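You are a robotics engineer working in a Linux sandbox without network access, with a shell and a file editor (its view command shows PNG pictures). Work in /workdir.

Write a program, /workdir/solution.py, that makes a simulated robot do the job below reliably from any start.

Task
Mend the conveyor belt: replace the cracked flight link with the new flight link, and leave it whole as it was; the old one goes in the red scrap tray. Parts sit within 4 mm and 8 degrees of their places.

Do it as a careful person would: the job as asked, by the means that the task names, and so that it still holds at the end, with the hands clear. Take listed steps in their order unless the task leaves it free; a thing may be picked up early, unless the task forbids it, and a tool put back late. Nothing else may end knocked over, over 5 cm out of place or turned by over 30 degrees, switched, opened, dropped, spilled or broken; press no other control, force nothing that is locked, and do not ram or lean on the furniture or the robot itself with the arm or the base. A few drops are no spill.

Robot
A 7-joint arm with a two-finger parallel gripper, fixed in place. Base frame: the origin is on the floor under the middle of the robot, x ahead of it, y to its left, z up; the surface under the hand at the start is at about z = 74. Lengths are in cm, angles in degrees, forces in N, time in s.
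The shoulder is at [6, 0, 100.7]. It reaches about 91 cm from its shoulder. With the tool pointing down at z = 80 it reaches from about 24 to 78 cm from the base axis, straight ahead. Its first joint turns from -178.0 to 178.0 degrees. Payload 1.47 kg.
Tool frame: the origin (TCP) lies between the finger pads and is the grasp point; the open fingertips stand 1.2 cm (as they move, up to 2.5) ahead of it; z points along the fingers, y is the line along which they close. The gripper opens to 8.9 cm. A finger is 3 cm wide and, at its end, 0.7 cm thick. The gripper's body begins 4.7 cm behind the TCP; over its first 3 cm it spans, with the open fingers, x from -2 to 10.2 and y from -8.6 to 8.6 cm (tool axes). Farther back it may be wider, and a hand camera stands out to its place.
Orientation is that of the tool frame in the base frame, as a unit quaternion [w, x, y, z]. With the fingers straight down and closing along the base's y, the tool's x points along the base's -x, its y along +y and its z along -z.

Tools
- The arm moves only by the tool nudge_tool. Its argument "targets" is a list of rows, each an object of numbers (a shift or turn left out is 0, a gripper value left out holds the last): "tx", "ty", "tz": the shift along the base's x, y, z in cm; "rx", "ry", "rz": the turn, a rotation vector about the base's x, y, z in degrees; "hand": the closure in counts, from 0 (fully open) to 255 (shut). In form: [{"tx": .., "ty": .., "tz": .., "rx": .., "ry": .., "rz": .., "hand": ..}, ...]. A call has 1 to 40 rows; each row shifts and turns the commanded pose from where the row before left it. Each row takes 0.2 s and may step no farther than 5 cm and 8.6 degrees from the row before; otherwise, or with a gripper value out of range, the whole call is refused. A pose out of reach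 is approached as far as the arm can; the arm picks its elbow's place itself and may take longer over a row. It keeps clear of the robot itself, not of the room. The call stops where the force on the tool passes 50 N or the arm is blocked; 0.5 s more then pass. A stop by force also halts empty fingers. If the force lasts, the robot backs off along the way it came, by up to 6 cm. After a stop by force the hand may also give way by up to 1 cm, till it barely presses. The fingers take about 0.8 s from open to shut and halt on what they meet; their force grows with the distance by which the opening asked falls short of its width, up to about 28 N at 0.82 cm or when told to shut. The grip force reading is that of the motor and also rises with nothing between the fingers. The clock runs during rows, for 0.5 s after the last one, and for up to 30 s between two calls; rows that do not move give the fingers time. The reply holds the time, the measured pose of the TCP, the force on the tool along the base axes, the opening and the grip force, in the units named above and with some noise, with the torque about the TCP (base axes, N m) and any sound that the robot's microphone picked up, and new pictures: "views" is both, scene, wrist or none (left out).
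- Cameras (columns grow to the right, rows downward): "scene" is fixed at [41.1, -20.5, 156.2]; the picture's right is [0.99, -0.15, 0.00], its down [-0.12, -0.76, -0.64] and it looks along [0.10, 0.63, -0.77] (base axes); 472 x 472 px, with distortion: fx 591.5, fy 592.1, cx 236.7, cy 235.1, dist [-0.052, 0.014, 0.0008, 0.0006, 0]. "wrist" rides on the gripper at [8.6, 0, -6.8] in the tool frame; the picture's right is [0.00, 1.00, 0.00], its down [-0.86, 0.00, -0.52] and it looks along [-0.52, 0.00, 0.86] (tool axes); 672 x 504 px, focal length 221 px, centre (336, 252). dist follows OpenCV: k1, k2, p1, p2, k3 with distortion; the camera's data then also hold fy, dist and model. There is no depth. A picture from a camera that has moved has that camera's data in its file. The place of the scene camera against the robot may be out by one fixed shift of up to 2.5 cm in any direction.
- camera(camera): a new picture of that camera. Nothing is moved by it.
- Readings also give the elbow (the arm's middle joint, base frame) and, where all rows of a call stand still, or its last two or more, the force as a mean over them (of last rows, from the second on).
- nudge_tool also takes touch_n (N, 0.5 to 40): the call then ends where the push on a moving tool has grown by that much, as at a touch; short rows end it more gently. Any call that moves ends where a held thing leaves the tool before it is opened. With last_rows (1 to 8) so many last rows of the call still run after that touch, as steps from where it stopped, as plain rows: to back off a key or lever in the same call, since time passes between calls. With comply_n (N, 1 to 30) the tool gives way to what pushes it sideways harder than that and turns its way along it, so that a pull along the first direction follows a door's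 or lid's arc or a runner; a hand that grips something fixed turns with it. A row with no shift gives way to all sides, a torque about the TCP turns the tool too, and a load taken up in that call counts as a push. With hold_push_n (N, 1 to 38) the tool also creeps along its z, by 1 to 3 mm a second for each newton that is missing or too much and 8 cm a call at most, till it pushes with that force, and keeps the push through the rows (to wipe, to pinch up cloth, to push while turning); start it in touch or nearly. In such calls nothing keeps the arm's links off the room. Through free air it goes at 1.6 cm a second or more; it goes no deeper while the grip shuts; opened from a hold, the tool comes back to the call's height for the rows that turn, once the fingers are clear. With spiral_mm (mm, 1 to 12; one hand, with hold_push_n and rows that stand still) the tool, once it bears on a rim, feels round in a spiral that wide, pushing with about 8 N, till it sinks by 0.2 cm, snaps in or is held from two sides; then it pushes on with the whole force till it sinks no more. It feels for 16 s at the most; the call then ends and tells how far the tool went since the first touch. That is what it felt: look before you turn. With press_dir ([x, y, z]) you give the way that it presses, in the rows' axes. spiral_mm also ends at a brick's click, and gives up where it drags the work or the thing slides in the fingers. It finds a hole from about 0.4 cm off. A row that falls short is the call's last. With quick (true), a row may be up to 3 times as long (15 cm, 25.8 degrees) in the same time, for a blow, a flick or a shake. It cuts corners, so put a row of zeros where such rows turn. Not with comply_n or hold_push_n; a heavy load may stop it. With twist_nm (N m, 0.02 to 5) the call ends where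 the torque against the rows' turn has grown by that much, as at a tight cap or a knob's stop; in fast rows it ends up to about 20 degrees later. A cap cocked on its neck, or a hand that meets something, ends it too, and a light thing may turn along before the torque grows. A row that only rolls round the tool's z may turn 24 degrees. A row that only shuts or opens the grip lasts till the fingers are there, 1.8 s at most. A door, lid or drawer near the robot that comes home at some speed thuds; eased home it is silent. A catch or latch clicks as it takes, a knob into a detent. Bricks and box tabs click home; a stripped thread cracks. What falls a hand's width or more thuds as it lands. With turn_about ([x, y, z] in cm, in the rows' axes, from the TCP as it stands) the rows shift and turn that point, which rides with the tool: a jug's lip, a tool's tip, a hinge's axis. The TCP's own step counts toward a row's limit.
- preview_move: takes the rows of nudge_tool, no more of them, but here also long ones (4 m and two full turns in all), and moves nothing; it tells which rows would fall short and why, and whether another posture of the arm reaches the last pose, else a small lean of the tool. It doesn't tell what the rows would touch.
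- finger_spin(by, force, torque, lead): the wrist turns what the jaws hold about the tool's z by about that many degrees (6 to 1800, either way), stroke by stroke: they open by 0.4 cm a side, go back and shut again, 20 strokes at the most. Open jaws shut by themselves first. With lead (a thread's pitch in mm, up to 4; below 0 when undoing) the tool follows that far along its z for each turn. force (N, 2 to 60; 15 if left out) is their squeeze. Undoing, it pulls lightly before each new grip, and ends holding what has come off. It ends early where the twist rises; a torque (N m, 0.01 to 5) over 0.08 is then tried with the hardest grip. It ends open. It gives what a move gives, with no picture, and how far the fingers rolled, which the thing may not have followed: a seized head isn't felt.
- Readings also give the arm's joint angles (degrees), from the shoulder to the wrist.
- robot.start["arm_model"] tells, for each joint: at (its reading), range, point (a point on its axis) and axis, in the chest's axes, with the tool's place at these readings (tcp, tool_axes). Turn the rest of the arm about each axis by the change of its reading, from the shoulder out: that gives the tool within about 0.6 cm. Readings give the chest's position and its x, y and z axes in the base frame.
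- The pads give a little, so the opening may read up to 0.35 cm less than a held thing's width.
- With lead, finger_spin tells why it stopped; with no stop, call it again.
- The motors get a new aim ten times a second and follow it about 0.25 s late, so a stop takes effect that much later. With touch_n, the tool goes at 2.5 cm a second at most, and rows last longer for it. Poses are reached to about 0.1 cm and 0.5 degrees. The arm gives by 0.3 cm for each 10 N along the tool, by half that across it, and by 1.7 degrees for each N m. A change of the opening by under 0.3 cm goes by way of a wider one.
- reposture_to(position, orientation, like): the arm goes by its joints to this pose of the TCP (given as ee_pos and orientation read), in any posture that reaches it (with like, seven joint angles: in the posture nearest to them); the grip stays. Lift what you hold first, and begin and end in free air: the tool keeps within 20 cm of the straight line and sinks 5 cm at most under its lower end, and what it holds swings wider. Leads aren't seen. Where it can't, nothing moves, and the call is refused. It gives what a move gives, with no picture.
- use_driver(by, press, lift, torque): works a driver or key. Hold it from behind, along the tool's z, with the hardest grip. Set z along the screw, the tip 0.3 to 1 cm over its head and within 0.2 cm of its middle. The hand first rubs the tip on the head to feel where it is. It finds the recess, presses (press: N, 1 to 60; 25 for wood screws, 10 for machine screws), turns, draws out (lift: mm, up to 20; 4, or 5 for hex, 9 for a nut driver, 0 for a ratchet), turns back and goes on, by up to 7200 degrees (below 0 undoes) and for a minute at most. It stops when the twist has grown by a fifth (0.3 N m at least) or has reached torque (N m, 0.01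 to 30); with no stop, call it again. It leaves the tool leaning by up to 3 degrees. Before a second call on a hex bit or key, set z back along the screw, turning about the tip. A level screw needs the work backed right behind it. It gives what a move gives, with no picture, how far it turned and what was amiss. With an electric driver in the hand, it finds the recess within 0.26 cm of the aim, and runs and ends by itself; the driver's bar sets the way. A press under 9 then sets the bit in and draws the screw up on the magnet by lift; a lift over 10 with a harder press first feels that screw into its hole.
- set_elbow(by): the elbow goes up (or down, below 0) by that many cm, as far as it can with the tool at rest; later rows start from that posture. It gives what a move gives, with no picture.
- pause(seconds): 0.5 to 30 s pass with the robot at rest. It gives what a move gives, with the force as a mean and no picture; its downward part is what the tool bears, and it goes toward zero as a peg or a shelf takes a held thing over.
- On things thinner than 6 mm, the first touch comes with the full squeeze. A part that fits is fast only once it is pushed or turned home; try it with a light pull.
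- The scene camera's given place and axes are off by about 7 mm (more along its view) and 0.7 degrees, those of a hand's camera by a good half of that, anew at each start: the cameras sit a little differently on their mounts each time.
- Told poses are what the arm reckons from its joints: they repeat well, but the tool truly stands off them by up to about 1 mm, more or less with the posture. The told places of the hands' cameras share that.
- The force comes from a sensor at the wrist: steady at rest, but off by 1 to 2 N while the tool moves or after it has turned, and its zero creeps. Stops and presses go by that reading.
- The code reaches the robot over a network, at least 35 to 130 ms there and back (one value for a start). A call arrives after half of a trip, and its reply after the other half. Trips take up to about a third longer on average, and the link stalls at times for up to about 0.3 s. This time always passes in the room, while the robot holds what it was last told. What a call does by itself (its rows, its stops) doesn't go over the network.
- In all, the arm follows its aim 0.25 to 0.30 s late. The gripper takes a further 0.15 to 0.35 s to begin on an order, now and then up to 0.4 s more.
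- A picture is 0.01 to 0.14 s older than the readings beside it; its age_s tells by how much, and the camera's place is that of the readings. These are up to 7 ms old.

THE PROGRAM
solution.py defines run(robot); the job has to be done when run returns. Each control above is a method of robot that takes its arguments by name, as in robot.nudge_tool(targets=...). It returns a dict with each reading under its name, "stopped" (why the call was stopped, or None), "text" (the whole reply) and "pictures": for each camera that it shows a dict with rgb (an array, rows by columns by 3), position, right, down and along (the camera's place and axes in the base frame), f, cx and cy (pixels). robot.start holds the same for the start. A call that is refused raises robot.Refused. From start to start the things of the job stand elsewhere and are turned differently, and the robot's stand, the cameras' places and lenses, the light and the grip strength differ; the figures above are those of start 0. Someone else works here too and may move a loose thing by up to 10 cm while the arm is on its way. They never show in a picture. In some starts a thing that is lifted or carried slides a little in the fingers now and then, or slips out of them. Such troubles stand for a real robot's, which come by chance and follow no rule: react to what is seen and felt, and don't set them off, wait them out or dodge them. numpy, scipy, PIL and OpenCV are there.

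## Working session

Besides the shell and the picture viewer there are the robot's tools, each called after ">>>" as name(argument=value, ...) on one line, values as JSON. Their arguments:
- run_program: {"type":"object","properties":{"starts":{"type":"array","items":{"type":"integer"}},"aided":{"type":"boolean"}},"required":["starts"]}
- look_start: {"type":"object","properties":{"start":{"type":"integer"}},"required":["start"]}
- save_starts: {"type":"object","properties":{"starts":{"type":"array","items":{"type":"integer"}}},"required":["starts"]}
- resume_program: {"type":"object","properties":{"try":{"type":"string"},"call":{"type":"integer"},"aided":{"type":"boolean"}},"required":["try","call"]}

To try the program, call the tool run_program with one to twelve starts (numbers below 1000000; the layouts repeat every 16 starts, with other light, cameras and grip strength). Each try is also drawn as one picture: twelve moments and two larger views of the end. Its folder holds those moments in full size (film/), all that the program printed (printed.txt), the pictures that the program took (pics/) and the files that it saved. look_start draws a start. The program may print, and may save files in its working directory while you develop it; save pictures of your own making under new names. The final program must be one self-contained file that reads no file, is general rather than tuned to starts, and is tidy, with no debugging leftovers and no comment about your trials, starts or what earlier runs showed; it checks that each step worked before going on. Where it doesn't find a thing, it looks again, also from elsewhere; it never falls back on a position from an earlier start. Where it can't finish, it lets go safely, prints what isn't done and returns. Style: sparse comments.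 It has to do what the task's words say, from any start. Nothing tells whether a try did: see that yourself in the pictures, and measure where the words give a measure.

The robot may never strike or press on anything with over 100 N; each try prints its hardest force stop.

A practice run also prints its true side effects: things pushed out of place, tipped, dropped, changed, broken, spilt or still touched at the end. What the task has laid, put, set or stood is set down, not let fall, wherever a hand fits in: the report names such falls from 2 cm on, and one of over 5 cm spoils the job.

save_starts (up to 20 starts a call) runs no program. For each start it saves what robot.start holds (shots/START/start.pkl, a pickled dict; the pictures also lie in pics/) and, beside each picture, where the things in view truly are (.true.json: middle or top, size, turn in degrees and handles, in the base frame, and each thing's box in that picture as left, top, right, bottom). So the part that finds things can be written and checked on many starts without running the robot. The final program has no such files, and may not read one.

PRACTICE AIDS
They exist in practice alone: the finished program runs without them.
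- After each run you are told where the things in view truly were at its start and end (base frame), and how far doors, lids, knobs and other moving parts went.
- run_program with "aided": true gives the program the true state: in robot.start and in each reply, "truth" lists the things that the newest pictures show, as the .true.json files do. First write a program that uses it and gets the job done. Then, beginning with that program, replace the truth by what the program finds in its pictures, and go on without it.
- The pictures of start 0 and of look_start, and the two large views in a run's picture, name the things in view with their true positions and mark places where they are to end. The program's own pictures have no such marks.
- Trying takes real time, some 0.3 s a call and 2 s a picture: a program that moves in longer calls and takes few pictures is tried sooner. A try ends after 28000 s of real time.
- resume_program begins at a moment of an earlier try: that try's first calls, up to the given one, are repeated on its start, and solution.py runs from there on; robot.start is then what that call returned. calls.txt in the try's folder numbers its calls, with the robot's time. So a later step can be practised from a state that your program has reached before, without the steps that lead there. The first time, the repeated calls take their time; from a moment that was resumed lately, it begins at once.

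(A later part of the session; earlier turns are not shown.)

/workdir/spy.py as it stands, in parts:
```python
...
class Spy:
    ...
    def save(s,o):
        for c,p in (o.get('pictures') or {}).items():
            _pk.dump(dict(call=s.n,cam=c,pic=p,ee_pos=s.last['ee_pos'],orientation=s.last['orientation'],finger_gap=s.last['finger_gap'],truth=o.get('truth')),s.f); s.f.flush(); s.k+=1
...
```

>>> run_program(starts=[500004,500005,500006,500007])

```text
start 500004: the program ran to its end; ended at 237 s after 115 calls; force stops 0; side effects: none; picture: runs/027_start500004/film.png
truly, at the start (base frame, cm): flat belt link middle [43.1, 57.3, 77.9], turned -45.0 degrees; flat belt link middle [46.6, 53.8, 77.9], turned -45.0 degrees; flat belt link middle [53.7, 46.7, 77.9], turned -45.0 degrees; flat belt link middle [57.3, 43.2, 77.9], turned -45.0 degrees; new flight link middle [39.2, 75.4, 76.7], turned 81.0 degrees; white hinge rod middle [44.1, 54.8, 77.8], turned -45.0 degrees; white hinge rod middle [47.7, 51.2, 77.8], turned -45.0 degrees; white hinge rod middle [51.2, 47.7, 77.8], turned -45.0 degrees; white hinge rod middle [54.7, 44.2, 77.8], turned -45.0 degrees; cracked flight link middle [50.2, 50.2, 79.7], turned -45.0 degrees; scrap tray top [67.2, 26.2, 74.4], turned -45.0 degrees; rod rest middle [26.8, 50.9, 75.1], turned -45.0 degrees
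truly, at the end (base frame, cm): flat belt link middle [43.1, 57.3, 77.9], turned -45.0 degrees; flat belt link middle [46.7, 53.8, 77.9], turned -45.0 degrees; flat belt link middle [53.7, 46.8, 77.9], turned -45.0 degrees; flat belt link middle [57.3, 43.2, 77.9], turned -45.0 degrees; new flight link middle [50.2, 50.3, 79.7], turned -45.0 degrees; white hinge rod middle [44.1, 54.8, 77.8], turned -45.0 degrees; white hinge rod middle [47.7, 51.3, 77.8], turned -45.0 degrees; white hinge rod middle [51.2, 47.8, 77.8], turned -45.0 degrees; white hinge rod middle [54.7, 44.1, 77.8], turned -45.0 degrees; cracked flight link middle [66.2, 26.3, 77.1], turned -45.0 degrees; scrap tray top [67.2, 26.2, 74.4], turned -45.0 degrees; rod rest middle [26.9, 50.9, 75.1], turned -45.0 degrees; belt leaflet middle [76.6, 58.5, 87.3], turned -49.0 degrees; red scrap tray middle [67.2, 26.2, 76.0], turned -45.0 degrees
The belt is mended.

start 500005: the program ran to its end; ended at 205 s after 108 calls; force stops 0; side effects: none; picture: runs/027_start500005/film.png
truly, at the start (base frame, cm): flat belt link middle [39.6, 53.8, 77.9], turned -45.0 degrees; flat belt link middle [43.1, 50.2, 77.9], turned -45.0 degrees; flat belt link middle [50.2, 43.2, 77.9], turned -45.0 degrees; flat belt link middle [53.7, 39.6, 77.9], turned -45.0 degrees; new flight link middle [27.3, 65.2, 76.7], turned 0.0 degrees; white hinge rod middle [40.6, 51.2, 77.8], turned -45.0 degrees; white hinge rod middle [44.1, 47.7, 77.8], turned -45.0 degrees; white hinge rod middle [47.7, 44.2, 77.8], turned -45.0 degrees; white hinge rod middle [51.2, 40.6, 77.8], turned -45.0 degrees; cracked flight link middle [46.7, 46.7, 79.7], turned -45.0 degrees; scrap tray top [63.6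, 22.7, 74.4], turned -45.0 degrees; rod rest middle [23.3, 47.4, 75.1], turned -45.0 degrees; red scrap tray middle [63.6, 22.7, 76.0], turned -45.0 degrees
truly, at the end (base frame, cm): flat belt link middle [39.6, 53.8, 77.9], turned -45.0 degrees; flat belt link middle [43.1, 50.3, 77.9], turned -45.0 degrees; flat belt link middle [50.3, 43.2, 77.9], turned -45.0 degrees; flat belt link middle [53.7, 39.6, 77.9], turned -45.0 degrees; new flight link middle [46.6, 46.8, 79.7], turned -45.0 degrees; white hinge rod middle [40.6, 51.2, 77.8], turned -45.0 degrees; white hinge rod middle [44.2, 47.8, 77.8], turned -45.0 degrees; white hinge rod middle [47.7, 44.2, 77.9], turned -45.0 degrees; white hinge rod middle [51.2, 40.6, 77.8], turned -45.0 degrees; cracked flight link middle [62.7, 22.7, 77.1], turned -45.0 degrees; scrap tray top [63.6, 22.7, 74.4], turned -45.0 degrees; rod rest middle [23.3, 47.4, 75.1], turned -45.0 degrees; belt leaflet middle [72.5, 59.2, 87.3], turned -61.0 degrees; red scrap tray middle [63.6, 22.7, 76.0], turned -45.0 degrees
The belt is mended.

start 500006: the program ran to its end; ended at 204 s after 108 calls; force stops 0; side effects: none; picture: runs/027_start500006/film.png
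truly, at the start (base frame, cm): flat belt link middle [32.5, 46.7, 77.9], turned -45.0 degrees; flat belt link middle [36.0, 43.1, 77.9], turned -45.0 degrees; flat belt link middle [43.1, 36.1, 77.9], turned -45.0 degrees; flat belt link middle [46.7, 32.5, 77.9], turned -45.0 degrees; new flight link middle [14.2, 59.4, 76.7], turned -174.0 degrees; white hinge rod middle [33.5, 44.2, 77.8], turned -45.0 degrees; white hinge rod middle [37.1, 40.6, 77.8], turned -45.0 degrees; white hinge rod middle [40.6, 37.1, 77.8], turned -45.0 degrees; white hinge rod middle [44.1, 33.5, 77.8], turned -45.0 degrees; cracked flight link middle [39.6, 39.6, 79.7], turned -45.0 degrees; scrap tray top [56.6, 15.6, 74.4], turned -45.0 degrees; belt leaflet middle [49.6, 61.3, 87.3], turned -33.0 degrees; rod rest middle [16.2, 40.3, 75.1], turned -45.0 degrees; red scrap tray middle [56.6, 15.6, 76.0], turned -45.0 degrees
truly, at the end (base frame, cm): flat belt link middle [32.5, 46.7, 77.9], turned -45.0 degrees; flat belt link middle [36.0, 43.2, 77.9], turned -46.0 degrees; flat belt link middle [43.2, 36.1, 77.9], turned -46.0 degrees; flat belt link middle [46.7, 32.5, 77.9], turned -45.0 degrees; new flight link middle [39.6, 39.7, 79.7], turned -46.0 degrees; white hinge rod middle [33.5, 44.2, 77.8], turned -46.0 degrees; white hinge rod middle [37.1, 40.7, 77.8], turned -46.0 degrees; white hinge rod middle [40.7, 37.1, 77.8], turned -46.0 degrees; white hinge rod middle [44.1, 33.5, 77.8], turned -45.0 degrees; cracked flight link middle [55.5, 15.5, 77.1], turned -45.0 degrees; scrap tray top [56.6, 15.6, 74.4], turned -45.0 degrees; rod rest middle [16.2, 40.3, 75.1], turned -45.0 degrees; belt leaflet middle [49.6, 61.3, 87.3], turned -33.0 degrees; red scrap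 tray middle [56.6, 15.6, 76.0], turned -45.0 degrees
The belt is mended.

start 500007: the program ran to its end; ended at 207 s after 108 calls; force stops 0; side effects: none; picture: runs/027_start500007/film.png
truly, at the start (base frame, cm): flat belt link middle [36.0, 57.3, 77.9], turned -45.0 degrees; flat belt link middle [39.6, 53.8, 77.9], turned -45.0 degrees; flat belt link middle [46.7, 46.7, 77.9], turned -45.0 degrees; flat belt link middle [50.2, 43.2, 77.9], turned -45.0 degrees; new flight link middle [27.8, 72.4, 76.7], turned -91.0 degrees; white hinge rod middle [37.0, 54.8, 77.8], turned -45.0 degrees; white hinge rod middle [40.6, 51.2, 77.8], turned -45.0 degrees; white hinge rod middle [44.1, 47.7, 77.8], turned -45.0 degrees; white hinge rod middle [47.7, 44.2, 77.8], turned -45.0 degrees; cracked flight link middle [43.1, 50.2, 79.7], turned -45.0 degrees; scrap tray top [60.1, 26.2, 74.4], turned -45.0 degrees; rod rest middle [19.8, 50.9, 75.1], turned -45.0 degrees
truly, at the end (base frame, cm): flat belt link middle [36.0, 57.3, 77.9], turned -45.0 degrees; flat belt link middle [39.5, 53.9, 77.9], turned -45.0 degrees; flat belt link middle [46.6, 46.8, 77.9], turned -44.0 degrees; flat belt link middle [50.2, 43.2, 77.9], turned -45.0 degrees; new flight link middle [43.1, 50.4, 79.7], turned -45.0 degrees; white hinge rod middle [37.0, 54.8, 77.8], turned -45.0 degrees; white hinge rod middle [40.6, 51.4, 77.8], turned -45.0 degrees; white hinge rod middle [44.1, 47.8, 77.8], turned -44.0 degrees; white hinge rod middle [47.6, 44.2, 77.8], turned -45.0 degrees; cracked flight link middle [59.2, 26.3, 77.1], turned -44.0 degrees; scrap tray top [60.1, 26.2, 74.4], turned -45.0 degrees; rod rest middle [19.8, 50.9, 75.1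], turned -45.0 degrees; red scrap tray middle [60.1, 26.2, 76.0], turned -45.0 degrees; belt leaflet middle [69.1, 68.1, 87.3], turned -31.0 degrees
The belt is mended.
```

```bash
cd /workdir; md5sum solution.py; python3 - <<'EOF'
from PIL import Image
W=Image.new('RGB',(3*400,600))
for i,(r,a,b) in enumerate((('1005','096','157'),('1008','091','155'),('1009','092','157'))):
    for j,k in enumerate((a,b)):
        W.paste(Image.open(f'runs/026_start{r}/pics/{k}_wrist.png').resize((400,300)),(400*i,300*j))
W.save('/tmp/v.png')
EOF
```

```text
0e24036038802d52585557a342db01b6  solution.py
```

View /tmp/v.png

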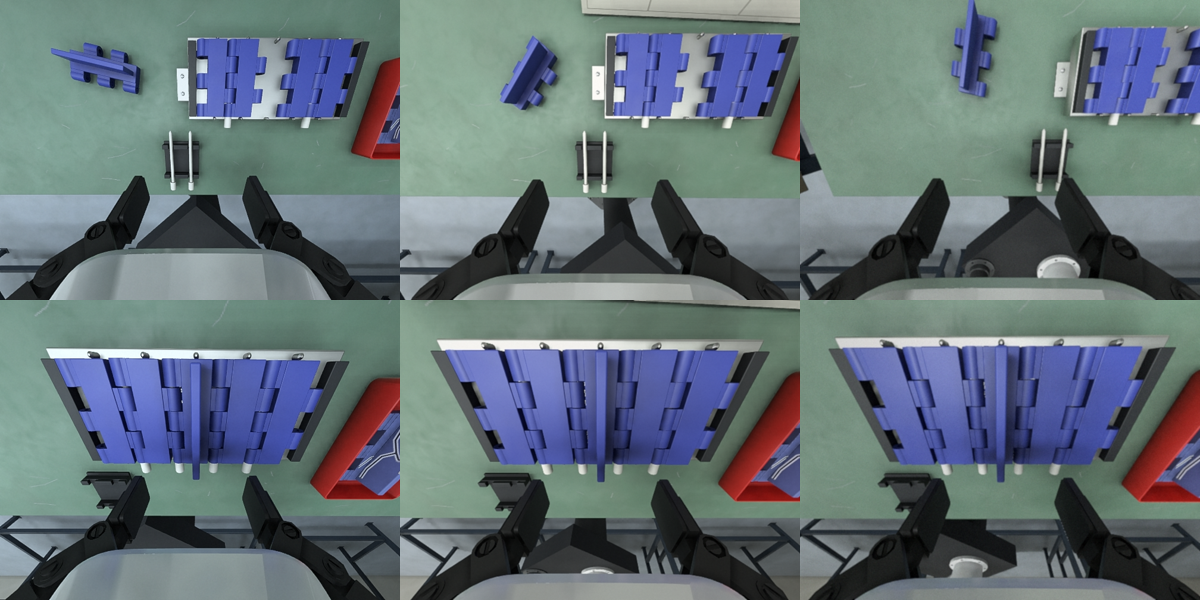

